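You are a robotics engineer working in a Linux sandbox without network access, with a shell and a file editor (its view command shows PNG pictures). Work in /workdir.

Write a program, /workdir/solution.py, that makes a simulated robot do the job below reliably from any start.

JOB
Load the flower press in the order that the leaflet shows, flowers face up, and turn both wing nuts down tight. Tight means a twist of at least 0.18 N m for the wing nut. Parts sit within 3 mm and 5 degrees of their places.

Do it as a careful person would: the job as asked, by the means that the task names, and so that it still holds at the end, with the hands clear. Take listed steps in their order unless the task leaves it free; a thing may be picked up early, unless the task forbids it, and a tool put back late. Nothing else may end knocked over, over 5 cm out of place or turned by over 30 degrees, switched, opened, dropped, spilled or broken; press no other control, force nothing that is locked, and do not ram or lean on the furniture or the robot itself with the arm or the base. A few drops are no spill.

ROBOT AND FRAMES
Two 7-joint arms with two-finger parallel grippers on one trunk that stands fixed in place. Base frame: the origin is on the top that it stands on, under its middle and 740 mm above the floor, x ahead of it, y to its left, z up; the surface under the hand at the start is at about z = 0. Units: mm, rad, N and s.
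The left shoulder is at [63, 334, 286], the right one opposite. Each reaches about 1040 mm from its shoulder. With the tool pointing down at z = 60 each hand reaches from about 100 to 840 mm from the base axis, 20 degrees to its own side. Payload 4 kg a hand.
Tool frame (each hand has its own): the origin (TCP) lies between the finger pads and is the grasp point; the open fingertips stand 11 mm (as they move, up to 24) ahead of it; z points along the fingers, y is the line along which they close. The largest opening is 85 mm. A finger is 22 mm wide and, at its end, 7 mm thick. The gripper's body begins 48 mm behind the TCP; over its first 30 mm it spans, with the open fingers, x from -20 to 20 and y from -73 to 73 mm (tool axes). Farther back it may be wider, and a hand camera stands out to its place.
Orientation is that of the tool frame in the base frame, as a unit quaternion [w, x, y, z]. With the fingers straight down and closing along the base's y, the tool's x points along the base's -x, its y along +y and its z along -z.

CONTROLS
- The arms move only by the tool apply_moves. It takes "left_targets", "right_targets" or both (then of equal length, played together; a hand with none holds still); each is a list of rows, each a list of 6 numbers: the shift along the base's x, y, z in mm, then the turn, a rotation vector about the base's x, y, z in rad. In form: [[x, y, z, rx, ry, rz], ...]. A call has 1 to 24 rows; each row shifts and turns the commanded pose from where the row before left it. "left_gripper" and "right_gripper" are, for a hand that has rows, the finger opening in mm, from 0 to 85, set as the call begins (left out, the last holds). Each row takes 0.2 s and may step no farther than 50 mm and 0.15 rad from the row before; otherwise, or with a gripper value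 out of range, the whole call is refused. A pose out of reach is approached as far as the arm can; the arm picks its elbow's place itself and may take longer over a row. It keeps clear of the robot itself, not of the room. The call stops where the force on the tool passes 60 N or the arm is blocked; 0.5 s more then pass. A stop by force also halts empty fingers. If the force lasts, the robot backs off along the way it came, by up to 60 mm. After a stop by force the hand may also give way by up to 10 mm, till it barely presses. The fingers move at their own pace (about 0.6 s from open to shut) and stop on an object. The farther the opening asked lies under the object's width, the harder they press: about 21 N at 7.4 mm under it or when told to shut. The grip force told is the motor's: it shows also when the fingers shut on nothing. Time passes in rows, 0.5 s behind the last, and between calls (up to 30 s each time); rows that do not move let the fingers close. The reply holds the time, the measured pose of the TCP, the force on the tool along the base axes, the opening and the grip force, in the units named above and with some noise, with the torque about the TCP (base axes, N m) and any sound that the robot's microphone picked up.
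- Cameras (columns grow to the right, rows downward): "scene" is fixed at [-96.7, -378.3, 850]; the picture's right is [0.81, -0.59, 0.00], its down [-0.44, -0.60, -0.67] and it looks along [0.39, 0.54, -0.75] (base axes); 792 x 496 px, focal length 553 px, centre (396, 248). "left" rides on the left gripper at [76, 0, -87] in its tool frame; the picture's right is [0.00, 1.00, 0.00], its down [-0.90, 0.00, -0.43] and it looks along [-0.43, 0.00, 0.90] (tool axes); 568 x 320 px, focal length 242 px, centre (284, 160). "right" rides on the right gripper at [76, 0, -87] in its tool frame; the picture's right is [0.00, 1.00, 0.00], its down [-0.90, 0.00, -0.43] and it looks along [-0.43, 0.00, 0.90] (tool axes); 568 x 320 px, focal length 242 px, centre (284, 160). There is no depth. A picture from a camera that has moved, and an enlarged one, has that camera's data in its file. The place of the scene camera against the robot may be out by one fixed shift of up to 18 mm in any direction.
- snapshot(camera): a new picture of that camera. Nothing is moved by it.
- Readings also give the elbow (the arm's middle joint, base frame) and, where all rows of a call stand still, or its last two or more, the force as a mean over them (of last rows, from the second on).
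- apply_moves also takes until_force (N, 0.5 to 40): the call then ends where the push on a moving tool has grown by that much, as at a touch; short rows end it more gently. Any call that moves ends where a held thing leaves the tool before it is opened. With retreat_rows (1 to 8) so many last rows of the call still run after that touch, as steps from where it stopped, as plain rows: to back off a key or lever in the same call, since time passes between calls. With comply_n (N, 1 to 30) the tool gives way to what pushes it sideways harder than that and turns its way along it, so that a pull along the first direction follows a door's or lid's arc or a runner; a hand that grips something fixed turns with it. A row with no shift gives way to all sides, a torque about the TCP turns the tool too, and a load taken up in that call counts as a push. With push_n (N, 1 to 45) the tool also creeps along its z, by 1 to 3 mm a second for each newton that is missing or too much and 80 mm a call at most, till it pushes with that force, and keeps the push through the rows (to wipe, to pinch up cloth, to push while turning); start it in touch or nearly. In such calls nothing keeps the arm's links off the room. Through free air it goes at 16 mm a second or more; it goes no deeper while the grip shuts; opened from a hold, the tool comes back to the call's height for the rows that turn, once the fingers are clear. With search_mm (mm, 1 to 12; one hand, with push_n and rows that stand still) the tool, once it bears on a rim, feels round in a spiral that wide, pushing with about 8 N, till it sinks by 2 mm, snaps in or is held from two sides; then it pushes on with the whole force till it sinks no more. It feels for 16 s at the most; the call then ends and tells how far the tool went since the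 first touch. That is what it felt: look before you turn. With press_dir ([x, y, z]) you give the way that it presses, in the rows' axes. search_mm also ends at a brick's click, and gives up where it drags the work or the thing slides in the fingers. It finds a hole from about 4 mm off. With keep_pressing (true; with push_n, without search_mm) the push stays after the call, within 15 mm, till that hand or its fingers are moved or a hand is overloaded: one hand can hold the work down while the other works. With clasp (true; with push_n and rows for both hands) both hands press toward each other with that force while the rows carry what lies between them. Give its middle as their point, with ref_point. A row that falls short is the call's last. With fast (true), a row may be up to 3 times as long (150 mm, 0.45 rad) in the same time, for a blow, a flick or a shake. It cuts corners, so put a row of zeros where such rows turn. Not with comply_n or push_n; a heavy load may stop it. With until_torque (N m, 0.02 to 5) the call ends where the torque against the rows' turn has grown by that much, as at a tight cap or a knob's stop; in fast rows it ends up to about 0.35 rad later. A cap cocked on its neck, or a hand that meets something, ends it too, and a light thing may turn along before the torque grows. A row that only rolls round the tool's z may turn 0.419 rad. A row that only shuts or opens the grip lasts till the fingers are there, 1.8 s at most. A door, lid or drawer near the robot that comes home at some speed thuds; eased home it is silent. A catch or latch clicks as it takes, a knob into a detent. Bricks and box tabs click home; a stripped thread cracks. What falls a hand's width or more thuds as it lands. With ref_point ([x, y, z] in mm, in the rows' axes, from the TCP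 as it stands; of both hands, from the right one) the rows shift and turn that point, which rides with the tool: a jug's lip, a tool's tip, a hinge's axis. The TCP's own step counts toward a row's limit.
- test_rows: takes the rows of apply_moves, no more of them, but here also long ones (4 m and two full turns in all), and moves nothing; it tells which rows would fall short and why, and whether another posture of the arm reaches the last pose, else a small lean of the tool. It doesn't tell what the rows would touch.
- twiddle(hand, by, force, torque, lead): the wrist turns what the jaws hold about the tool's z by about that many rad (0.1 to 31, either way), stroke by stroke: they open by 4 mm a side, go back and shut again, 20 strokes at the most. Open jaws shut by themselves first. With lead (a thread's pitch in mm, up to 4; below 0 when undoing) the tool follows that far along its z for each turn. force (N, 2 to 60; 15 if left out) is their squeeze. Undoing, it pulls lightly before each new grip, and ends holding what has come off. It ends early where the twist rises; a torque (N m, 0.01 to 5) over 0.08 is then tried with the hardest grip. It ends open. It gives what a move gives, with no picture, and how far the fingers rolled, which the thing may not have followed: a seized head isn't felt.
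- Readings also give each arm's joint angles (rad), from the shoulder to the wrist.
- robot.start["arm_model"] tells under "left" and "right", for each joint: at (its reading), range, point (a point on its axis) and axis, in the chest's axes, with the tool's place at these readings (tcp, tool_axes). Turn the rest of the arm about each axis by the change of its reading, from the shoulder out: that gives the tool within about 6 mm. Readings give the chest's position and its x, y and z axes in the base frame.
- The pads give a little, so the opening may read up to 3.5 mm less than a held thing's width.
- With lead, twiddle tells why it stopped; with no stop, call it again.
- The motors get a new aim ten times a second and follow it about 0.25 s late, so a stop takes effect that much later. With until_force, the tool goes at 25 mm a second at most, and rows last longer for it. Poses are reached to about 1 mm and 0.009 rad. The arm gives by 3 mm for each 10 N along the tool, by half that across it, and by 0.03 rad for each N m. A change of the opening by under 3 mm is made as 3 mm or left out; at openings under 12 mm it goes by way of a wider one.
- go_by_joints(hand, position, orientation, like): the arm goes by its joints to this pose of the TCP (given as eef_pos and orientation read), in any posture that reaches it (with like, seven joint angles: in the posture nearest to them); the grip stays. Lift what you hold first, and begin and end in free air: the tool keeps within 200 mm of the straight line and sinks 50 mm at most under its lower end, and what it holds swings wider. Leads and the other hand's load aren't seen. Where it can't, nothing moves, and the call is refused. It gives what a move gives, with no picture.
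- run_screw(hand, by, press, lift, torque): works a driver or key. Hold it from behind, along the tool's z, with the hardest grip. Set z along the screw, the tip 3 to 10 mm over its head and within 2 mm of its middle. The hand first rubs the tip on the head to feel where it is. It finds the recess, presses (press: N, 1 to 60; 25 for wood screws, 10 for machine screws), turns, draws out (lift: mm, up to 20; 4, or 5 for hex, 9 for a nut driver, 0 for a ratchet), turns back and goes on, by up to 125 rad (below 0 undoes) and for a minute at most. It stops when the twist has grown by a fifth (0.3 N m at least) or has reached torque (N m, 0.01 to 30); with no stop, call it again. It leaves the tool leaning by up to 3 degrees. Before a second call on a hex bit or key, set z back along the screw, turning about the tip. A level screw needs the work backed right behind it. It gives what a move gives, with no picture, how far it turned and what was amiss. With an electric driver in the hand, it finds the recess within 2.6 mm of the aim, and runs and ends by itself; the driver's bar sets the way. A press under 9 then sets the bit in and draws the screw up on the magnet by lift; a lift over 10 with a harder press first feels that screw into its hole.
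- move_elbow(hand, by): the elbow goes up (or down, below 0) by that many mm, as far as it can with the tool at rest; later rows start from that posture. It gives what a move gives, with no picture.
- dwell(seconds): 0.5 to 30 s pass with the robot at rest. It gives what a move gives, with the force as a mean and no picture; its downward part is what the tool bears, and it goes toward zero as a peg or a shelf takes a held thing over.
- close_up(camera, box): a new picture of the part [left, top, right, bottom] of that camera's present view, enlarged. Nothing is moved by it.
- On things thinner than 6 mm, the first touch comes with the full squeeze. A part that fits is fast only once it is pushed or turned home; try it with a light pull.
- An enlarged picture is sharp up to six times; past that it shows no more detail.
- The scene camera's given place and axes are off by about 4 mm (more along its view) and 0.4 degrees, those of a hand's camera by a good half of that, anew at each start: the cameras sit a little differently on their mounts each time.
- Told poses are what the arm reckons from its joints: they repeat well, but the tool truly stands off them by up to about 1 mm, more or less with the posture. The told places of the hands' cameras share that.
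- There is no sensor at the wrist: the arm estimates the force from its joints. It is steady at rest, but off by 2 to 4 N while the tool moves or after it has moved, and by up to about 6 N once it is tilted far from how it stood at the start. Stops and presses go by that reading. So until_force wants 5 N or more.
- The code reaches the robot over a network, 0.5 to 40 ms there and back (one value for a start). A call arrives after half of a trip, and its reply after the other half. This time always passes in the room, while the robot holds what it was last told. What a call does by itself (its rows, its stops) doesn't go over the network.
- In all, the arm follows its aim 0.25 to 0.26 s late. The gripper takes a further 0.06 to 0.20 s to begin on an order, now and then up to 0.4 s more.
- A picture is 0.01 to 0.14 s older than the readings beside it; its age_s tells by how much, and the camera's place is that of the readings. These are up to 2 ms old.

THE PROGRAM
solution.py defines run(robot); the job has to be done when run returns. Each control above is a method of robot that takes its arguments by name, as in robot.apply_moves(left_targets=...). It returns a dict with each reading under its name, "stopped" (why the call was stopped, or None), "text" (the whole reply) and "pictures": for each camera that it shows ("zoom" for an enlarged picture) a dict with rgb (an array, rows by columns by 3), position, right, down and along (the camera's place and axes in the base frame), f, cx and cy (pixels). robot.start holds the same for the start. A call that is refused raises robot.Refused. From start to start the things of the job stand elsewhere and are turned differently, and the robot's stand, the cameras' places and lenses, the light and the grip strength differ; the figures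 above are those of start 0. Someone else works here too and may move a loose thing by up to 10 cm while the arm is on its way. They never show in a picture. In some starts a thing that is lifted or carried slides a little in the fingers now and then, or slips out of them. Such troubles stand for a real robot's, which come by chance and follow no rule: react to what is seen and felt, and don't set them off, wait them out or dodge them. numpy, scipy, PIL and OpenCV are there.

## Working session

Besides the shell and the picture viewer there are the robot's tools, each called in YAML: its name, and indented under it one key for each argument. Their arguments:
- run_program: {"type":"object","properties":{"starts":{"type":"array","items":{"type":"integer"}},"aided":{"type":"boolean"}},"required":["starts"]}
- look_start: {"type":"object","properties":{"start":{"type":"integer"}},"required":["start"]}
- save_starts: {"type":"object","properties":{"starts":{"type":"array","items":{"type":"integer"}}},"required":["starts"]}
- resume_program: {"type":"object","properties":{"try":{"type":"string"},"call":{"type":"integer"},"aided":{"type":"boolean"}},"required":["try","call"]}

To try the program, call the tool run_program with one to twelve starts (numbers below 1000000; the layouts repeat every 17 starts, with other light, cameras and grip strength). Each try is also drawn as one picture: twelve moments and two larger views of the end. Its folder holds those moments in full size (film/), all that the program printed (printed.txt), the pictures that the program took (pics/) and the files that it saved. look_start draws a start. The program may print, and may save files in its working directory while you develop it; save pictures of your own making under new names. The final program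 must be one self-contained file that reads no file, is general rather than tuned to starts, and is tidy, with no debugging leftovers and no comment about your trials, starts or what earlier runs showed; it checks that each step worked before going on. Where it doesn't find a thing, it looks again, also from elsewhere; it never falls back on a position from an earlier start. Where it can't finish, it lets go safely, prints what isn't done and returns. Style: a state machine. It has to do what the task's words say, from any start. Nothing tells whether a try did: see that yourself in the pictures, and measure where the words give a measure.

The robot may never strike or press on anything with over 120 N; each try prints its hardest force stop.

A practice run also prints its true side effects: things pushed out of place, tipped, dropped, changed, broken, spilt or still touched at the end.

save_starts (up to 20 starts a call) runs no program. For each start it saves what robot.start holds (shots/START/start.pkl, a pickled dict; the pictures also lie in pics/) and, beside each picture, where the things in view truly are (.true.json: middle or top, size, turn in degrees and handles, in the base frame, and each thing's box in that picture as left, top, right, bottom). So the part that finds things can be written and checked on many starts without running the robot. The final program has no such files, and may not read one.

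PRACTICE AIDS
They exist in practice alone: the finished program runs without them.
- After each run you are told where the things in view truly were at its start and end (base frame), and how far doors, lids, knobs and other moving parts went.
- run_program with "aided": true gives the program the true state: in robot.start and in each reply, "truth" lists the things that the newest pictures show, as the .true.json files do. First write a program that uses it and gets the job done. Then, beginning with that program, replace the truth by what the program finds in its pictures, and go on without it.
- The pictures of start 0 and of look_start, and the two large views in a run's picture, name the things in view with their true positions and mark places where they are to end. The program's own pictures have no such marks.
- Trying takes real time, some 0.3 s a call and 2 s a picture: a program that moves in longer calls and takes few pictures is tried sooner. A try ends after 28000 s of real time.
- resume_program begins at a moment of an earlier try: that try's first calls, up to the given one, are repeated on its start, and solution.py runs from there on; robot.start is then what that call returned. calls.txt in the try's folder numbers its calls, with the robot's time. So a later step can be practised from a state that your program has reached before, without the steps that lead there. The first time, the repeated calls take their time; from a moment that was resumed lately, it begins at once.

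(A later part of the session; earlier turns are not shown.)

```bash
cd /workdir; cat dev/p3_kit.py dev/p4_views.py dev/p5_find.py
```

```text
# ---------------------------------------------------------------------------------------------
# The kit. A part's frame lies in the middle of its underside, with x along its length.
# ---------------------------------------------------------------------------------------------

@dataclass(frozen=True)
class Kind:
    name: str
    length: float
    width: float
    height: float
    hole: float = 0.0
    colour: str = ""
    marks: str = ""
    spots: tuple = ()

    @property
    def half(self):
        return np.array([self.length, self.width, self.height]) / 2


BASE = Kind("press base", 204, 80, 16, 0, "orange")
VENT = Kind("vent card", 190, 54, 4, 5.5, "pale")
VIOLET = Kind("violet blotter", 190, 54, 4, 5.5, "pale", "violet", (-44, 0, 44))
FELT = Kind("felt pad", 190, 54, 4, 5.5, "green")
DAISY = Kind("daisy blotter", 190, 54, 4, 5.5, "pink", "pale", (-44, 0, 44))
BOARD = Kind("top board", 204, 58, 12, 5.0, "orange", "pale", (-41, 41))
NUT = Kind("wing nut", 39, 14.8, 9.5, 4.0, "gold")
WING_FACES = Kind("nut's wings", 39, 3.3, 8.5)
WING_TIPS = Kind("toppled wing nut", 6, 39, 3.3)
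KNOB = Kind("knob", 28, 28, 34)

LAYERS = (VENT, VIOLET, FELT, DAISY, VENT, BOARD)
ENDS = (-1, 1)
POST_X, POST_RADIUS, POST_TOP = 80.0, 4.0, 59.0
STACK_TOP = BASE.height + sum(kind.height for kind in LAYERS)
REST_HEIGHT, LEVEL = 12.0, 0.07
NUT_FLAT, TOPPLED = np.pi / 8, 2.0
NUT_MIDDLE, OVER_HUB, WING_TIP = 7.0, 12.7, 15.5
THREAD_PITCH, THREAD_START = 1.25, 55.4


@dataclass(eq=False)
class Thing:
    kind: Kind
    pose: np.ndarray
    face_up: bool = True
    likeness: float = 1.0

    @property
    def place(self):
        return self.pose[:3, 3]

    @property
    def on_rest(self):
        return self.kind in LAYERS and tilt(self.pose) < LEVEL and abs(self.place[2] - REST_HEIGHT) < 2.5

    @property
    def backed(self):
        """Whether it lies flat on something that leaves the fingertips no room below it."""
        return tilt(self.pose) < LEVEL and not self.on_rest

    def solid(self, margin=0.0):
        """The corners of the thing's box."""
        corners = grid(*[(-half - margin, half + margin) for half in self.kind.half])
        return apply(self.pose, corners + (0, 0, self.kind.height / 2))

    def distance(self, points):
        """From points to the thing's box."""
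        inside = apply(inverse(self.pose), points) - (0, 0, self.kind.height / 2)
        return np.linalg.norm(np.maximum(np.abs(inside) - self.kind.half, 0), axis=-1)


def same(thing, other):
    """Whether two sightings are of one thing."""
    way = np.r_[thing.place[:2] - other.place[:2], 0]
    near = np.linalg.norm(way) < 28 if thing.kind is NUT else other.distance(other.place + way) < 20
    return near and thing.kind.colour == other.kind.colour


# The leaflet's frame lies in the middle of its lower edge, x to the reader's right, y away from them.
LEAFLET_WIDTH, LEAFLET_HEIGHT, LEAFLET_SLOPE = 420.0, 297.0, 1.1


def on_leaflet(across, up, depth=(0,)):
    """Points of the sheet, in the leaflet's frame."""
    return apply(turn(LEAFLET_SLOPE, 0, 0), grid(across, up, depth))


def leaflet_balls(pose):
    points = on_leaflet(np.linspace(-195, 195, 12), np.linspace(12, LEAFLET_HEIGHT - 12, 9), (-8,))
    return np.c_[apply(pose, points), np.full(len(points), 26.0)]


def leaflet_solid(pose):
    sheet = on_leaflet((-LEAFLET_WIDTH / 2 - 8, LEAFLET_WIDTH / 2 + 8), (0, LEAFLET_HEIGHT))
    return apply(pose, np.vstack([sheet, sheet * (1, 1.4, 0)]))


# ---------------------------------------------------------------------------------------------
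# Pictures
# ---------------------------------------------------------------------------------------------

# The middle and the spread of each colour's tones (see View.measure_tones).
COLOURS = {"mat": ((0.0, 0.0, -0.1), (0.07, 0.07, 0.45)),
           "pale": ((0.11, -0.18, 0.45), (0.06, 0.07, 0.28)),
           "green": ((-0.26, -0.47, 0.05), (0.10, 0.13, 0.40)),
           "pink": ((0.48, 0.01, 0.12), (0.12, 0.09, 0.35)),
           "violet": ((0.45, 0.55, -0.5), (0.15, 0.20, 0.35)),
           "orange": ((0.45, -0.52, -0.1), (0.07, 0.10, 0.30)),
           "beech": ((0.28, -0.46, 0.3), (0.05, 0.10, 0.18)),
           "gold": ((0.37, -1.05, -0.3), (0.13, 0.27, 0.55))}
LABEL = {name: number for number, name in enumerate(COLOURS)}
NO_COLOUR, UNSEEN = -1, -2


def finger_solids(opening):
    """Corner points of convex solids that cover the fingers, in the tool frame."""
    pad, tip = opening / 2, fingertip(opening)
    sections = [[(11.5, pad - 0.5, tip), (11.5, pad + 8, tip), (11.5, pad - 0.5, tip - 39)],
                [(9, pad + 4, tip - 4), (9, pad + 15, tip - 9), (13, pad + 23, tip - 40), (13, pad, tip - 38)],
                [(18, pad - 1, tip - 43), (13, pad + 25, tip - 38), (18, 72, -65), (18, 12, -70)],
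                [(17, 0, -49), (17, 40, -49), (17, 40, -70), (17, 0, -70)]]
    return [np.array([(way * x, side * y, z) for x, y, z in section for way in (-1, 1)])
            for section in sections for side in (-1, 1)]


class View:
    """A picture, the pose of its camera, and the pixels that the robot hides."""

    def __init__(self, picture, rig, arm=None):
        self.rig, self.arm, self.focal = rig, arm, picture["f"]
        self.centre = np.array([picture["cx"], picture["cy"]]) - 0.5
        self.rgb = np.asarray(picture["rgb"], np.float32)
        self.size = np.array(self.rgb.shape[1::-1])
        self.told = shift(*picture["position"])
        self.told[:3, :3] = np.c_[picture["right"], picture["down"], picture["along"]]
        self.tool = arm.pose if arm else None
        self.trust = 1.0 if arm else 0.85
        self.free = self.mask(np.vstack([MAST] + [each.body(each is not arm) for each in rig.arms.values()]))
        if arm:
            for solid in finger_solids(arm.opening):
                self.hide(apply(self.tool, solid))
        self.tones = self.measure_tones()
        self.labels = self.name_colours()

    @property
    def pose(self):
        return self.tool @ self.arm.mount if self.arm else self.told

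    def project(self, points, pose=None):
        seen = apply(inverse(self.pose if pose is None else pose), points)
        return seen[..., :2] / np.maximum(seen[..., 2:], 1.0) * self.focal + self.centre

    def rays(self, stride):
        """Unit directions of every so many pixels."""
        columns, rows = np.meshgrid(*(np.arange(stride / 2 - 0.5, size, stride) for size in self.size))
        rays = np.dstack([columns - self.centre[0], rows - self.centre[1], np.full(rows.shape, self.focal)])
        return rays @ self.pose[:3, :3].T / np.linalg.norm(rays, axis=2, keepdims=True)

    def mask(self, balls):
        way = balls[:, :3] - self.pose[:3, 3]
        tangent = np.sum(way ** 2, axis=1) - (balls[:, 3] + 4) ** 2
        hidden = np.any(self.rays(4) @ way[tangent > 0].T > np.sqrt(tangent[tangent > 0]), axis=2)
        return cv2.resize(np.uint8(~hidden), self.size.tolist(), interpolation=cv2.INTER_NEAREST)

    def hide(self, solid):
        """Take the picture of a convex solid out of the usable pixels."""
        outline = cv2.convexHull(np.int32(np.clip(self.project(solid), -9000, 9000).round()))
        cv2.fillConvexPoly(self.free, outline, 0)

    @staticmethod
    def sample(image, pixels):
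        flat = np.float32(pixels).reshape(-1, pixels.shape[-2], 2)
        return cv2.remap(image, flat, None, cv2.INTER_LINEAR).reshape(pixels.shape[:-1] + image.shape[2:])

    def shows(self, pixels):
        return self.sample(self.free * 255, pixels) > 250

    def measure_tones(self):
        """Logarithms of red over green, of blue over green and of green, each less that of the table's mat."""
        logs = np.log(cv2.GaussianBlur(self.rgb, (0, 0), 0.6) + 8)
        tones = np.dstack([logs[..., 0] - logs[..., 1], logs[..., 2] - logs[..., 1], logs[..., 1]])
        rays, eye, memory = self.rays(4), self.pose[:3, 3], self.rig.mat_tones
        pixels = self.project(eye + rays * 100)
        usable = self.rig.on_mat(eye - rays * eye[2] / np.minimum(rays[..., 2:], -0.01)) & self.shows(pixels)
        table = self.sample(tones, pixels)[usable]
        if self.arm not in memory and len(table) > 200:
            by_blueness = table[np.argsort(table[:, 1] - table[:, 0])]
            memory[self.arm] = np.median(by_blueness[int(0.6 * len(table)):int(0.9 * len(table))], axis=0)
        usual = memory.get(self.arm, np.float32([-0.04, 0.1, 4.8]))
        mat = table[np.all(np.abs(table - usual) < (0.06, 0.06, 0.6), axis=1)]
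        return tones - (np.median(mat, axis=0) if len(mat) > 200 else usual)

    def name_colours(self):
        """The number of each pixel's nearest colour, or NO_COLOUR."""
        distances = np.array([np.sum(((self.tones - np.float32(middle)) / np.float32(spread)) ** 2, axis=2)
                              for middle, spread in COLOURS.values()])
        labels = np.where(distances.min(axis=0) < 14, distances.argmin(axis=0), NO_COLOUR)
        # Near the top of a camera's range, pale things lose the tint that tells them from the mat.
        level = self.rgb[..., :2].min(axis=2)
        labels[(level > 245) | (level > 205) & (labels == LABEL["mat"]) & (self.tones[..., 2] > 0.33)] = LABEL["pale"]
        return labels.astype(np.int8)

    def colours_at(self, points):
        """The colour's number at each point, or UNSEEN."""
        pixels = np.rint(self.project(points)).astype(np.int32)
        inside = np.all((pixels >= 0) & (pixels < self.size), axis=-1)
        columns, rows = np.moveaxis(pixels * inside[..., None], -1, 0)
        return np.where(inside & (self.free[rows, columns] > 0), self.labels[rows, columns], UNSEEN)

    def covers(self, thing):
        return np.mean(self.colours_at(apply(thing.pose, border(thing.kind, 0, thing.kind.height))) != UNSEEN) > 0.8

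    def without(self, *solids):
        """The same picture, less what these solids hide."""
        view = copy.copy(self)
        view.free = self.free.copy()
        for solid in solids:
            view.hide(solid)
        return view


def look(rig, arm=None):
    """A picture by a hand's camera, or else by the scene camera."""
    camera = arm.side if arm else "scene"
    return View(rig.call("snapshot", camera=camera)["pictures"][camera], rig, arm)


def look_closely(arm, point, size):
    """An enlarged picture, so many mm high, round a point."""
    lens = arm.rig.robot.start["pictures"][arm.side]
    seen = apply(inverse(arm.pose @ arm.mount), point)
    whole = np.array(np.shape(lens["rgb"])[1::-1])
    half = np.minimum(np.array([1.4, 1.0]) * size / 2 * lens["f"] / max(seen[2], 60), whole / 2)
    middle = np.clip(seen[:2] / max(seen[2], 60) * lens["f"] + (lens["cx"], lens["cy"]), half, whole - half)
    box = [int(edge) for edge in (*middle - half, *middle + half)]
    return View(arm.rig.call("close_up", camera=arm.side, box=box)["pictures"]["zoom"], arm.rig, arm)


# ---------------------------------------------------------------------------------------------
# Finding things by their colours. A pattern is a list of (points, colour, whether it is wanted).
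# ---------------------------------------------------------------------------------------------

RASTER = 8


def border(kind, margin, height):
    """Points along a part's outline, a margin outside it."""
    length, width = kind.half[:2] + margin
    return np.vstack([grid(np.linspace(-length, length, 9), (-width, width), (height,)),
                      grid((-length, length), np.linspace(-0.6 * width, 0.6 * width, 4), (height,))])


def petals(kind):
    """Points on each of the flowers, or doilies, that a layer has on its face."""
    return np.array([grid(np.add(x, (-8, -6, 6, 8)), (-2, 0, 2), (kind.height,)) for x in kind.spots])


def part_pattern(kind):
    """Only its flowers tell the violet blotter from a vent card, and only doilies the top board from the base."""
    pattern = [(np.vstack([border(kind, -4, kind.height), border(kind, -9, kind.height)]), kind.colour, True),
               (border(kind, 7, kind.height), kind.colour, False)]
    if kind is VIOLET:
        pattern.append((np.vstack(petals(VIOLET)), VIOLET.marks, True))
    if kind is BASE:
        pattern.append((np.vstack(petals(BOARD)), BOARD.marks, False))
    return pattern


def press_pattern(top, height):
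    """The base, with the upper face of its topmost layer at this height."""
    if top is BASE:
        return part_pattern(BASE)
    rim = [] if top is BOARD else [(border(BASE, -3, BASE.height), "orange", True)]
    return rim + [(np.vstack([border(top, -4, height), border(top, -9, height)]), top.colour, True),
                  (border(BASE, 9, BASE.height), "orange", False)]


def leaflet_pattern():
    """The sheet's lower edge and its sides, and the two brown drawings in its bottom row."""
    edge = np.linspace(-200, 200, 17)
    drawings = np.vstack([on_leaflet(np.linspace(30, 170, 5), (25, 75)), on_leaflet((-135, -120), (52, 60)),
                          on_leaflet((-105, -90, -75), (36, 42))])
    paper = np.vstack([on_leaflet((-185, -25), (20, 45, 70)), on_leaflet((-202, 202), (40, 80, 130, 190))])
    return [(drawings, "orange", True), (paper, "pale", True), (grid(edge, (-20,), (0,)), "pale", False)]


def likeness(views, pattern, places, height):
    """From 0 to 1, how well the pictures show a pattern at each of the places (x, y, yaw)."""
    cos, sin = np.cos(places[:, 2:]), np.sin(places[:, 2:])
    score = np.ones(len(places))
    for points, colour, wanted in pattern:
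        x, y, z = points.T
        world = np.dstack([places[:, :1] + cos * x - sin * y, places[:, 1:2] + sin * x + cos * y,
                           np.broadcast_to(z + height, (len(places), len(z)))])
        labels = np.hstack([view.colours_at(world) for view in views])
        seen = np.sum(labels != UNSEEN, axis=1)
        right = np.sum(labels == LABEL[colour], axis=1)
        right = right if wanted else seen - right
        score *= right / np.maximum(seen, (0.7 if wanted else 0.5) * len(points))
    return score


def search(views, pattern, seeds, yaws, height, count):
    """The best few distinct matches of a pattern, as (likeness, pose)."""
    places = np.c_[np.repeat(seeds, len(yaws), axis=0), np.tile(yaws, len(seeds))]
    scores, found = likeness(views, pattern, places, height), []
    for _ in range(count if len(places) else 0):
        if scores.max() < 0.2:
            break
        place = places[scores.argmax()]
        scores[np.linalg.norm(places[:, :2] - place[:2], axis=1) < 40] = 0
        for size in (4.0, 2.0, 1.0):
            near = place + grid(*[range(-2, 3)] * 3) * (size, size, size / 100)
            local = likeness(views, pattern, near, height)
            place = near[local > local.max() - 0.02].mean(axis=0)
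        found.append((local.max(), flat_pose(place[0], place[1], height, place[2])))
    return sorted(found, key=lambda match: -match[0])


def table_points(height):
    """A raster, along the mat's axes, of all places where the mat can lie."""
    return apply(MAT_AXES, np.dstack(np.meshgrid(np.arange(0, 760, RASTER), np.arange(-760, 600, RASTER), [height])))


def seeds_of(view, colour, height):
    """Places on the mat with a good share of a colour about them."""
    points = table_points(height)
    share = cv2.blur(np.float32(view.colours_at(points) == LABEL[colour]), (7, 7))
    return points[(share > 0.25) & view.rig.on_mat(points)][:, :2]


def find_mat_edge(views):
    """Where the mat's right edge lies across the table; in doubt, nearer to the robot."""
    points = table_points(0)
    bare = np.any([view.colours_at(points) == LABEL["mat"] for view in views], axis=0)
    count, patches = cv2.connectedComponents(cv2.morphologyEx(np.uint8(bare), cv2.MORPH_OPEN, np.ones((3, 3))))
    if count < 2:
        return 0.0
    across = points[patches == 1 + np.bincount(patches.ravel())[1:].argmax()] @ MAT_AXES[:3, 1]
    return max(across.min(), across.max() - MAT_SIZE[1])


HALF_TURN = np.arange(0, np.pi, np.pi / 24)


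def find_leaflet(views):
    """The best match of the leaflet, as (likeness, pose). By itself the scene camera judges its distance badly."""
    seeds, yaws = grid(np.arange(300, 740, 16), np.arange(-480, 590, 24)), np.arange(-2.5, -0.6, 0.1)
    groups = (1.0, views), (0.9, [view for view in views if view.arm]), (0.65, [view for view in views if not view.arm])
    matches = [(trust * score, pose) for trust, group in groups
               for score, pose in search(group, leaflet_pattern(), seeds, yaws, 0.0, 3)]
    return max(matches, key=first, default=(0.0, None))


def find_press(view, top, height):
    """The best match of the press, as (likeness, pose)."""
    seeds = seeds_of(view, top.colour, height)
    return (search([view], press_pattern(top, height), seeds, HALF_TURN, 0.0, 3) + [(0.0, None)])[0]


def face_shown(views, kind, pose):
    """Of the flowers that a layer at this pose would show, the share that the pictures do show."""
    if not kind.spots:
        return 1.0
    spots = [spot[spot != UNSEEN] for view in views for spot in view.colours_at(apply(pose, petals(kind)))]
    return np.mean([np.mean(spot == LABEL[kind.marks]) > 0.2 for spot in spots if len(spot) > 8] or 0.0)


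def find_layers(view, height=10.0):
    """The cards and the top board that a picture shows."""
    found = []
    for kind in dict.fromkeys(LAYERS):
        seeds = seeds_of(view, kind.colour, height + kind.height)
        for score, pose in search([view], part_pattern(kind), seeds, HALF_TURN, height, 5 if kind is VENT else 3):
            if score > 0.4 and not (kind is VENT and face_shown([view], VIOLET, pose)):
                found.append(Thing(kind, pose, face_shown([view], kind, pose) > 0, score))
    return found


def brassiness(tones):
    """About 0.4 for brass, and 0.1 for the shaded wood whose colour is much like it."""
    return -tones[..., 0] - tones[..., 1]


def gold_patches(view, height):
    """The rays to gold patches that would have about a nut's size at this height."""
    gold, found = view.labels == LABEL["gold"], []
    for mask in (gold, gold & (brassiness(view.tones) > 0.3)):
        mask = cv2.morphologyEx(np.uint8(mask) & view.free, cv2.MORPH_CLOSE, np.ones((3, 3)))
        _, _, stats, centres = cv2.connectedComponentsWithStats(mask)
        rays = np.c_[(centres[1:] - view.centre) / view.focal, np.ones(len(centres) - 1)] @ view.pose[:3, :3].T
        depths = (height - view.pose[2, 3]) / np.minimum(rays[:, 2], -0.01)
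        areas = stats[1:, cv2.CC_STAT_AREA] * (depths / view.focal) ** 2
        found += [ray / np.linalg.norm(ray) for area, ray in zip(areas, rays) if 70 < area < 1000]
    return found


def find_nuts(view, height=0.0):
    """The wing nuts that a picture shows, taken to stand at this height."""
    found, eye = [], view.pose[:3, 3]
    for ray in gold_patches(view, height + NUT_MIDDLE):
        place = eye + ray * (height + NUT_MIDDLE - eye[2]) / ray[2]
        core = place + np.vstack([circle(12) * radius for radius in (4, 6, 8)])
        tones = view.sample(view.tones, view.project(core))
        depth = min((-np.median(tones[:, 1]) - 0.35) / 0.25, (np.median(brassiness(tones)) - 0.1) / 0.15, 1)
        score = depth * np.mean(view.colours_at(core) == LABEL["gold"])
        if score > 0.3:
            found.append(Thing(NUT, shift(*place[:2], height), True, score))
    return found
```

```bash
cd /workdir; cat dev/p5b_fit.py dev/p5c_shape.py dev/p6_grips.py
```

```text
# ---------------------------------------------------------------------------------------------
# Measuring poses by edges
# ---------------------------------------------------------------------------------------------

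# How far a pose may be off its first guess: the shift and the turn, in the part's own axes.
ON_TABLE = (10, 10, 0.3, 0.001, 0.001, 0.1)
UNMOVED = (1, 1, 0.3, 0.001, 0.001, 0.008)
ON_POSTS = (3, 3, 3, 0.01, 0.01, 0.03)
ANYHOW = (10, 10, 8, 0.12, 0.12, 0.1)
IN_HAND = (8, 1.5, 5, 0.01, 0.15, 0.02)
MOUNT_SPREAD = (3, 3, 3, 0.005, 0.005, 0.005)


@dataclass
class Outline:
    """Points of a part's upper edges, the outward normals there, and the height of the walls below."""
    points: np.ndarray
    normals: np.ndarray
    wall: float
    colour: str


def circle(count):
    angles = (np.arange(count) + 0.5) * 2 * np.pi / count
    return np.c_[np.cos(angles), np.sin(angles), np.zeros(count)]


def outline_of(kind):
    length, width, _ = kind.half
    points, normals = [], []
    for side in (-1, 1):
        along = grid(np.linspace(4 - length, length - 4, 48), (side * width,), (kind.height,))
        across = grid((side * length,), np.linspace(3 - width, width - 3, 24), (kind.height,))
        points += [along, across]
        normals += [np.tile((0, side, 0), (len(along), 1)), np.tile((side, 0, 0), (len(across), 1))]
        if kind.hole:
            points.append(circle(20) * kind.hole + (side * POST_X, 0, kind.height))
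            normals.append(-circle(20))
    return Outline(np.vstack(points), np.vstack(normals), kind.height, kind.colour)


def trace(view, outline, pose, camera, reach):
    """Find an outline's edges within some mm of where they are expected.

    Returns how many of its points the picture covers, and for those with an edge: the points,
    the edge's pixels, its normals in the picture and its uncertainty in pixels.
    """
    def project(points):
        return view.project(apply(pose, points), camera)

    eye = apply(inverse(pose), camera[:3, 3])
    wall_shows = np.sum((eye - outline.points) * outline.normals, axis=1) > 0
    wall = np.linalg.norm(project(outline.points) - project(outline.points - (0, 0, outline.wall)), axis=1)
    points = outline.points - np.outer(wall_shows, (0, 0, outline.wall))
    pixels = project(points)
    across = (project(points + np.cross(outline.normals, (0, 0, 1))) - pixels)[:, ::-1] * (1, -1)
    across /= np.linalg.norm(across, axis=1, keepdims=True) + 1e-9
    across *= np.sign(np.sum(across * (project(points + outline.normals) - pixels), axis=1, keepdims=True))
    wall *= wall_shows * np.abs(np.sum(across * (pixels - project(outline.points)), axis=1)) / (wall + 1e-9)

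    span = max(2.0, reach * view.focal / np.median(np.linalg.norm(eye - points, axis=1)))
    offsets = np.arange(-np.ceil(span) - 3, np.ceil(span) + 3.1, 0.5)
    lines = pixels[:, None] + across[:, None] * offsets[:, None]
    covered = view.shows(lines)[:, np.abs(offsets) <= 3].all(axis=1)
    colour = sum(view.sample(view.rgb, lines + across[:, None, ::-1] * (side, -side)) for side in (-1, 0, 1)) / 3
    tones = view.sample(view.tones, lines)
    contrast = np.where(wall[:, None] > 1.5, 150 * np.linalg.norm(tones[:, 4:, :2] - tones[:, :-4, :2], axis=2),
                        np.linalg.norm(colour[:, 4:] - colour[:, :-4], axis=2))
    middle, spread = np.array(COLOURS[outline.colour])
    own = np.exp(-np.sum(((tones - middle) / spread)[..., :2] ** 2, axis=2) / 12)
    own = np.maximum(own, view.sample(np.float32(view.labels == LABEL[outline.colour]), lines))
    merit = (np.sqrt(contrast[:, 4:-4]) * np.minimum(own[:, :-12], own[:, 1:-11] + 0.3) * view.shows(lines)[:, 6:-6]
             * np.exp(-0.5 * (offsets[6:-6] / span) ** 2))
    peaks = (contrast[:, 4:-4] >= contrast[:, 3:-5]) & (contrast[:, 4:-4] > contrast[:, 5:-3])
    best = np.argmax(merit * peaks, axis=1)
    rows = np.arange(len(points))
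    found = covered & ((merit * peaks)[rows, best] > 1.8)
    before, peak, after = (contrast[rows, best + 4 + step] for step in (-1, 0, 1))
    offset = offsets[best + 6] + 0.25 * (after - before) / np.maximum(2 * peak - before - after, 1e-6)
    doubt = 0.35 + np.minimum(wall, 2.5) * 0.5 + 4 / np.maximum(peak, 1)
    return covered.sum(), (points[found], (pixels + across * offset[:, None])[found], across[found], doubt[found])


@dataclass
class Fit:
    pose: np.ndarray
    support: float
    doubt: float = 0.0
    mount: np.ndarray = None

    @property
    def sound(self):
        return self.support > 0.6 and self.doubt < 0.8


def fit_edges(views, outline, guess, spread, reach=8.0, calibrate=False):
    """The pose that best explains the edges in some pictures; on request also the camera's mount."""
    spread = np.r_[spread, MOUNT_SPREAD if calibrate else ()]
    state = np.zeros(len(spread))

    def cameras(state):
        return [view.pose @ nudge(state[6:]) if calibrate else view.pose for view in views]

    def misses(state, edges):
        pose = guess @ nudge(state[:6])
        return np.concatenate([np.sum((view.project(apply(pose, points), camera) - pixels) * across, axis=1) / doubt
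                               for view, camera, (points, pixels, across, doubt) in zip(views, cameras(state), edges)])

    for stage in (reach, reach / 2, 2.0, 1.0):
        covered, edges = zip(*[trace(view, outline, guess @ nudge(state[:6]), camera, stage)
                               for view, camera in zip(views, cameras(state))])
        for tolerance in (4 * stage, 2 * stage, max(stage, 1.5), max(stage / 2, 1.5)):
            miss = misses(state, edges)
            slopes = np.transpose([(misses(state + step * 1e-3, edges) - miss) / 1e-3 for step in np.diag(spread)])
            weights = 0.25 / (1 + (miss / tolerance) ** 2) ** 2
            firmness = slopes.T @ (slopes * weights[:, None]) + np.eye(len(spread))
            state -= spread * np.linalg.solve(firmness, slopes.T @ (weights * miss) + state / spread)
    hits = np.split(np.abs(misses(state, edges)) < 3, np.cumsum([len(points) for points, *_ in edges]))
    support = min([hit.sum() / count for hit, count in zip(hits, covered) if count > 30], default=0.0)
    doubt = (spread * np.sqrt(np.diag(np.linalg.inv(firmness))))[:2].max()
    mount = views[0].arm.mount @ nudge(state[6:]) if calibrate else None
    return Fit(guess @ nudge(state[:6]), support, doubt, mount)


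# ---------------------------------------------------------------------------------------------
# Measuring poses by silhouettes
# ---------------------------------------------------------------------------------------------

@dataclass
class Shape:
    """Convex solids to paint in order (1 the thing, -1 its ground, 0 either), and what tells the two apart."""
    coats: list
    evidence: Callable

    def paint(self, view, pose):
        canvas = np.zeros(view.free.shape, np.int8)
        for solid, value in self.coats:
            pixels = np.clip(view.project(apply(pose, solid)), -9000, 9000)
            cv2.fillConvexPoly(canvas, cv2.convexHull(np.int32(pixels * 16)), value, shift=4)
        return canvas


def drum(radius, *heights):
    return np.vstack([circle(20) * radius + (0, 0, height) for height in heights])


def wing(side, margin):
    profile = np.array([(7.5, 2), (13.8, 4.9), (19.1, 11.7), (19.2, 18.4), (17.8, 20.6), (11.3, 21.2), (5.8, 9.4)])
    profile = profile + margin * np.sign(profile - profile.mean(axis=0))
    return np.array([(side * x, y, z) for x, z in profile for y in (-1.65 - margin, 1.65 + margin)])


def yellower(view, ground):
    """Brass is yellower than what it lies on, or else it glares."""
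    glare = (view.rgb[..., :2].min(axis=2) > 245) & (view.rgb[..., 2] < view.rgb[..., 1] - 12)
    return np.where(glare, 1.0, (ground[1] - view.tones[..., 1] - 0.26) / 0.12)


def whiter(view, ground):
    warmth, ground_warmth = view.tones[..., 0] - view.tones[..., 1], ground[0] - ground[1]
    return np.minimum((ground_warmth + 0.35) / 2 - warmth, view.tones[..., 2] - ground[2] + 0.45) / 0.08


def warm(view, _ground):
    return (view.tones[..., 0] - view.tones[..., 1] - 0.42) / 0.2


def layer_shape(kind):
    own = [LABEL[colour] for colour in (kind.colour, kind.marks) if colour]
    thing = Thing(kind, np.eye(4))
    return Shape([(thing.solid(7), -1), (thing.solid(), 1)], lambda view, _: 2.0 * np.isin(view.labels, own) - 1)


def loaded_press_shape():
    base, board = Thing(BASE, np.eye(4)), Thing(BOARD, shift(0, 0, STACK_TOP - BOARD.height))
    return Shape([(np.vstack([base.solid(6), board.solid(6)]), -1), (np.vstack([base.solid(), board.solid()]), 0),
                  (base.solid(), 1), (board.solid(), 1)], warm)


NUT_SHAPE = Shape([(drum(13.5, 0, 9), -1), (wing(-1, 2.5), -1), (wing(1, 2.5), -1), (drum(10.5, 0, 3), 1),
                   (drum(7.5, 0, 10.5), 1), (wing(-1, 0), 1), (wing(1, 0), 1)], yellower)
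POST_SHAPE = Shape([(drum(6.5, -4, 2), -1), (drum(POST_RADIUS, -20, -6), 0),
                    (np.vstack([drum(POST_RADIUS, -8, -1.2), drum(POST_RADIUS - 1, 0)]), 1)], whiter)
PRESS_SHAPE = loaded_press_shape()


def climb(merit, moves):
    """The numbers, near zero, with the highest merit; they are sought by ever finer moves."""
    state = np.zeros(moves.shape[1])
    best = merit(state)
    for _ in range(5):
        for _ in range(12):
            before = state
            for move in (*moves, *-moves):
                if (value := merit(state + move)) > best:
                    state, best = state + move, value
            if state is before:
                break
            while (value := merit(2 * state - before)) > best:
                before, state, best = state, 2 * state - before, value
        moves = moves / 2
    return state


def fit_shape(views, shape, guesses, steps):
    """The pose, near the best of some guesses, whose silhouette agrees most with the pictures."""
    evidence = []
    for view in views:
        ground = view.tones[(shape.paint(view, guesses[0]) < 0) & (view.free > 0)]
        ground = np.median(ground, axis=0) if len(ground) else np.zeros(3)
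        evidence.append(np.float32(np.clip(shape.evidence(view, ground), -1, 1) * view.free))

    def merit(pose):
        canvases = [shape.paint(view, pose) for view in views]
        return sum(seen[canvas > 0].sum() - seen[canvas < 0].clip(0).sum() for canvas, seen in zip(canvases, evidence))

    def support(view, seen):
        canvas = shape.paint(view, pose) * view.free
        return min(np.sum(seen[canvas == value]) * value / max(np.sum(canvas == value), 100) for value in (1, -1))

    guess = max(guesses, key=merit)
    moves = np.diag(np.float64(steps))
    eye = apply(inverse(guess), np.mean([view.pose[:3, 3] for view in views], axis=0))
    moves[2, :3] = steps[2] * eye / np.linalg.norm(eye)
    pose = guess @ nudge(climb(lambda state: merit(guess @ nudge(state)), moves[np.nonzero(steps)]))
    return Fit(pose, (1 + min(map(support, views, evidence))) / 2)


def nut_poses(middle):
    """How a nut can lie with its middle near a point: upright, and on its side."""
    return [[flat_pose(*middle + step, yaw) @ turn(roll, 0, 0) @ shift(0, 0, -NUT_MIDDLE)
             for yaw in yaws for step in grid((-3, 0, 3), (-3, 0, 3), (0,))]
            for roll, yaws in ((0.0, HALF_TURN[::2]), (TOPPLED, 2 * HALF_TURN))]


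def measure_nut(views, around):
    """The pose of the nut that lies nearest to a point, however it lies."""
    firmness, pull = np.eye(3) * 1e-4, np.asarray(around) * 1e-4
    for view in views:
        rays = gold_patches(view, around[2])
        if not rays:
            return Fit(shift(*around), 0.0)
        eye = view.pose[:3, 3]
        ray = max(rays, key=lambda ray: ray @ (around - eye))
        across = np.eye(3) - np.outer(ray, ray)
        firmness, pull = firmness + across, pull + across @ eye
    upright, lying = nut_poses(np.linalg.solve(firmness, pull))
    fit = fit_shape(views, NUT_SHAPE, upright, (1.5, 1.5, 1.5, 0, 0, 0.1))
    others = [fit_shape(views, NUT_SHAPE, guesses, (1.5, 1.5, 1.5, 0.15, 0.15, 0.15)) for guesses in (upright, lying)]
    return max([fit] + others, key=lambda each: each.support + 0.03 * (each is fit))


def measure_layer(views, thing, spread=ANYHOW):
    """The pose of a card or board; its silhouette helps where the edges are not found near the guess."""
    outline = outline_of(thing.kind)
    fit = fit_edges(views, outline, thing.pose, spread)
    if fit.support > 0.75:
        return fit
    rough = fit_shape(views, layer_shape(thing.kind), [thing.pose], np.multiply(spread, 0.6))
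    return max(fit, fit_edges(views, outline, rough.pose, spread, 4.0), key=lambda each: each.support)


def settle_nut(views, fit):
    """A nut that is measured about upright on the table stands exactly so."""
    if tilt(fit.pose) > 0.35 or abs(fit.pose[2, 3]) > 6:
        return fit
    guesses = [flat_pose(*fit.pose[:2, 3] + step, 0, heading(fit.pose)) for step in grid(*[(-2, 0, 2)] * 2)]
    return fit_shape(views, NUT_SHAPE, guesses, (1, 1, 0, 0, 0, 0.06))


def settle_layer(views, kind, fit):
    """A layer that is measured about level with the table or with a rest lies exactly so."""
    for level in (0.0, REST_HEIGHT):
        if tilt(fit.pose) < LEVEL and -3.0 < fit.pose[2, 3] - level < 3.3:
            flat = fit_edges(views, outline_of(kind), flat_pose(*fit.pose[:2, 3], level, heading(fit.pose)),
                             ON_TABLE, 3.0)
            return Fit(flat_pose(*flat.pose[:2, 3], level, heading(flat.pose)), fit.support, fit.doubt)
    return fit


# ---------------------------------------------------------------------------------------------
# Choosing a hand, a grip and places to look from
# ---------------------------------------------------------------------------------------------

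# How high a thing's underside is carried, to pass over the posts and the knob.
CARRY_HEIGHT = 88.0

# How high the fingertips stand over a gripped thing's underside.
NUT_TIPS, BACKED_TIPS, CARD_TIPS = 5.0, -1.2, -4.8

# Openings of the fingers that pass a nut's wings, and that pass its hub but not its flange.
WINGS_CLEAR, HUB_CLEAR = 47.0, 18.3

# How high the TCP stands over a nut's underside when the fingertips bear on its flange.
ON_FLANGE = 25.5


def part_of(thing, kind):
    """A thing itself, an upright nut's wings, or a toppled nut's wing tips with x the way that its top points."""
    pose = thing.pose
    if kind is WING_FACES:
        return Thing(kind, raised(pose, OVER_HUB))
    if kind is WING_TIPS:
        return Thing(kind, flat_pose(*apply(pose, (0, 0, WING_TIP))[:2], max(pose[2, 3] - 11, 0.0),
                                     np.arctan2(pose[1, 2], pose[0, 2])))
    return thing


@dataclass(frozen=True)
class Grip:
    arm: Arm
    part: Kind
    along: float
    yaw: float
    lean: float
    opening: float

    @property
    def makeshift(self):
        """Whether it only serves to carry a nut to a better place."""
        return self.part is WING_FACES or self.part is WING_TIPS and bool(self.yaw or self.lean)

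    def hold(self, thing):
        """The tool's pose in the gripped part's frame, with the fingertips at most brushing the table."""
        thing, kind = part_of(thing, self.part), self.part
        lowest = NUT_TIPS if kind is NUT else BACKED_TIPS if kind is BOARD or thing.backed else CARD_TIPS
        hold = (tool_pose(self.along, 0, lowest + FINGER_HALF_WIDTH * np.sin(self.lean), self.yaw, self.lean)
                @ shift(0, 0, -fingertip(kind.width)))
        tips = apply(thing.pose @ hold, finger_outline(kind.width))
        return raised(hold, max(0.0, BACKED_TIPS - tips[:, 2].min()))

    def pose(self, thing, above=0.0):
        return part_of(thing, self.part).pose @ raised(self.hold(thing), above)


def finger_outline(opening):
    """Points round both fingers, the tips' first."""
    return np.array([(x, side * (opening / 2 + y), fingertip(opening) - height)
                     for height, thickness in ((0, 7), (8, 9), (16, 13), (30, 19), (45, 25)) for side in (-1, 1)
                     for y in (0, thickness) for x in (-FINGER_HALF_WIDTH, 0, FINGER_HALF_WIDTH)])


def load_balls(kind, hold):
    """Small balls round the edge of a held thing, in the tool frame."""
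    points = apply(inverse(hold), border(kind, 0, kind.height / 2))
    return np.c_[points, np.full(len(points), 3.0)]


def easiest(arm, places, hold, kind):
    """Of the poses that a held thing may be given, the one that the arm reaches best, as (strain, pose)."""
    load = load_balls(kind, hold)
    return min(((arm.strain(place @ hold, kind.width + 14, load), place) for place in places), key=first)


def easiest_stroke(arm, post):
    """The yaw at which a clockwise half turn on a post is best begun, as (strain, yaw)."""
    yaws = np.arange(24) * np.pi / 12
    poses = [tool_pose(post[0], post[1], post[2] + 18, yaw) for yaw in yaws]
    strains = np.array([arm.strain(pose, WINGS_CLEAR) for pose in poses])
    last_joint = np.array([arm.posture(pose)[0][6] for pose in poses])
    strains += 10 * (np.abs(last_joint - np.roll(last_joint, 1)) > np.pi)
    strokes = np.array([np.roll(strains, back) for back in range(-1, 13)])
    return min(zip(strokes.max(axis=0) + 0.2 * strokes.mean(axis=0), yaws))


def clutter(views, points):
    """The share of some points under which even the clearest picture shows more than the bare mat."""
    labels = [view.colours_at(points) for view in views]
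    return min([np.mean(seen > LABEL["mat"]) for seen in labels if np.all(seen != UNSEEN)], default=0.0)


def possible_grips(arms, thing):
    """A nut is best taken by its hub, and anything else across its width."""
    part = thing.kind if thing.kind is not NUT else WING_FACES if thing.face_up else WING_TIPS
    hub = itertools.product(arms, [NUT] * (part is WING_FACES), (0,), (-NUT_FLAT, np.pi - NUT_FLAT), (0,), (40, 32, 26))
    across = itertools.product(arms, [part], [x for x in (0, -12, 12, -24, 24) if abs(x) < part.length / 3],
                               (0, np.pi), (0, 0.2, 0.35, 0.5, 0.65), part.width + np.array([14, 9, 5]))
    return itertools.starmap(Grip, itertools.chain(hub, across))


def choose_grip(arms, thing, obstacles, goal_strain, views=(), failed=()):
    """The grip that is easiest at the thing and at its goal and leaves the fingers room, as (cost, grip)."""
    best = np.inf, None
    for grip in possible_grips(arms, thing):
        thin_and_backed = grip.part.height < 5 and part_of(thing, grip.part).backed
        cost = (4.0 if thin_and_backed else 0.8) * grip.lean + abs(grip.along) / 50 + 1.5 * grip.makeshift
        cost += 0.4 * (grip.along * np.cos(grip.yaw) < -5 - 100 * grip.lean ** 2)
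        cost += max(0, grip.part.width + 14 - grip.opening) / 25
        cost += np.linalg.norm(thing.place - grip.arm.shoulder) / 1500
        cost += sum(0.6 * (other.makeshift == grip.makeshift) for other in failed)
        cost += sum(0.4 * (other.along == grip.along) + 0.2 * (other.opening == grip.opening)
                    for other in failed if other.arm is grip.arm)
        if cost >= best[0]:
            continue
        pose = grip.pose(thing)
        cost += 0.1 * abs(wrap(heading(pose) - heading(grip.arm.pose)))
        fingers = apply(pose, finger_outline(grip.opening))
        room = min([other.distance(fingers).min() for other in obstacles], default=np.inf)
        cost += max(0.0, 4 - room) ** 2 / (4 if thing.kind is NUT else 8) + 2 * clutter(views, fingers[:12])
        cost += grip.arm.strain(pose, grip.opening)
        if cost < best[0]:
            cost += 0.3 * grip.arm.strain(raised(pose, 120), grip.opening) + goal_strain(grip)
        if cost < best[0]:
            best = cost, grip
    return best


def turned_over(thing):
    """The same layer, described with its other face up."""
    return Thing(thing.kind, thing.pose @ shift(0, 0, thing.kind.height) @ DOWN)


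def way_out(thing, obstacles):
    """The sideways shift that takes a card downhill, or else to where it has most room."""
    def room(way):
        edges = apply(thing.pose, grid(np.linspace(-80, 80, 9), (-27, 27), (0,))) + way
        return min(np.mean(np.minimum(other.distance(edges), 15)) for other in obstacles) - 5 * way[2]

    return max((side * 40 * thing.pose[:3, 1] for side in ENDS), key=room) * (1, 1, 0)


def viewpoints(arm, pose, ahead, aside):
    """Two easy poses a good way apart, if possible one to each side of this one; the nearer comes first."""
    axes, pairs = turn(0, 0, heading(pose)), []
    both_sides = (-aside, aside), (aside - 10, aside + 45), (10 - aside, -45 - aside)
    for sides, up, back in itertools.product(both_sides, (0, 50), (0, 30, 60, 90)):
        poses = [shift(*apply(axes, (ahead - back, side, up))) @ pose for side in sides]
        cost = 0.8 * bool(sum(sides)) + up / 100 + back / 120
        pairs.append((cost + sum(arm.strain(each, arm.opening) for each in poses), poses))
    return sorted(min(pairs, key=first)[1], key=arm.error)


def hover_pose(arm, point):
    """An easy pose of the tool at a point, not far from its present yaw."""
    poses = [tool_pose(*point, yaw, lean) for yaw in np.arange(12) * np.pi / 6 for lean in (0.0, 0.3)]
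    return min(poses, key=lambda pose: arm.strain(pose) + 0.1 * np.linalg.norm(difference(pose, arm.pose)[3:]))
```

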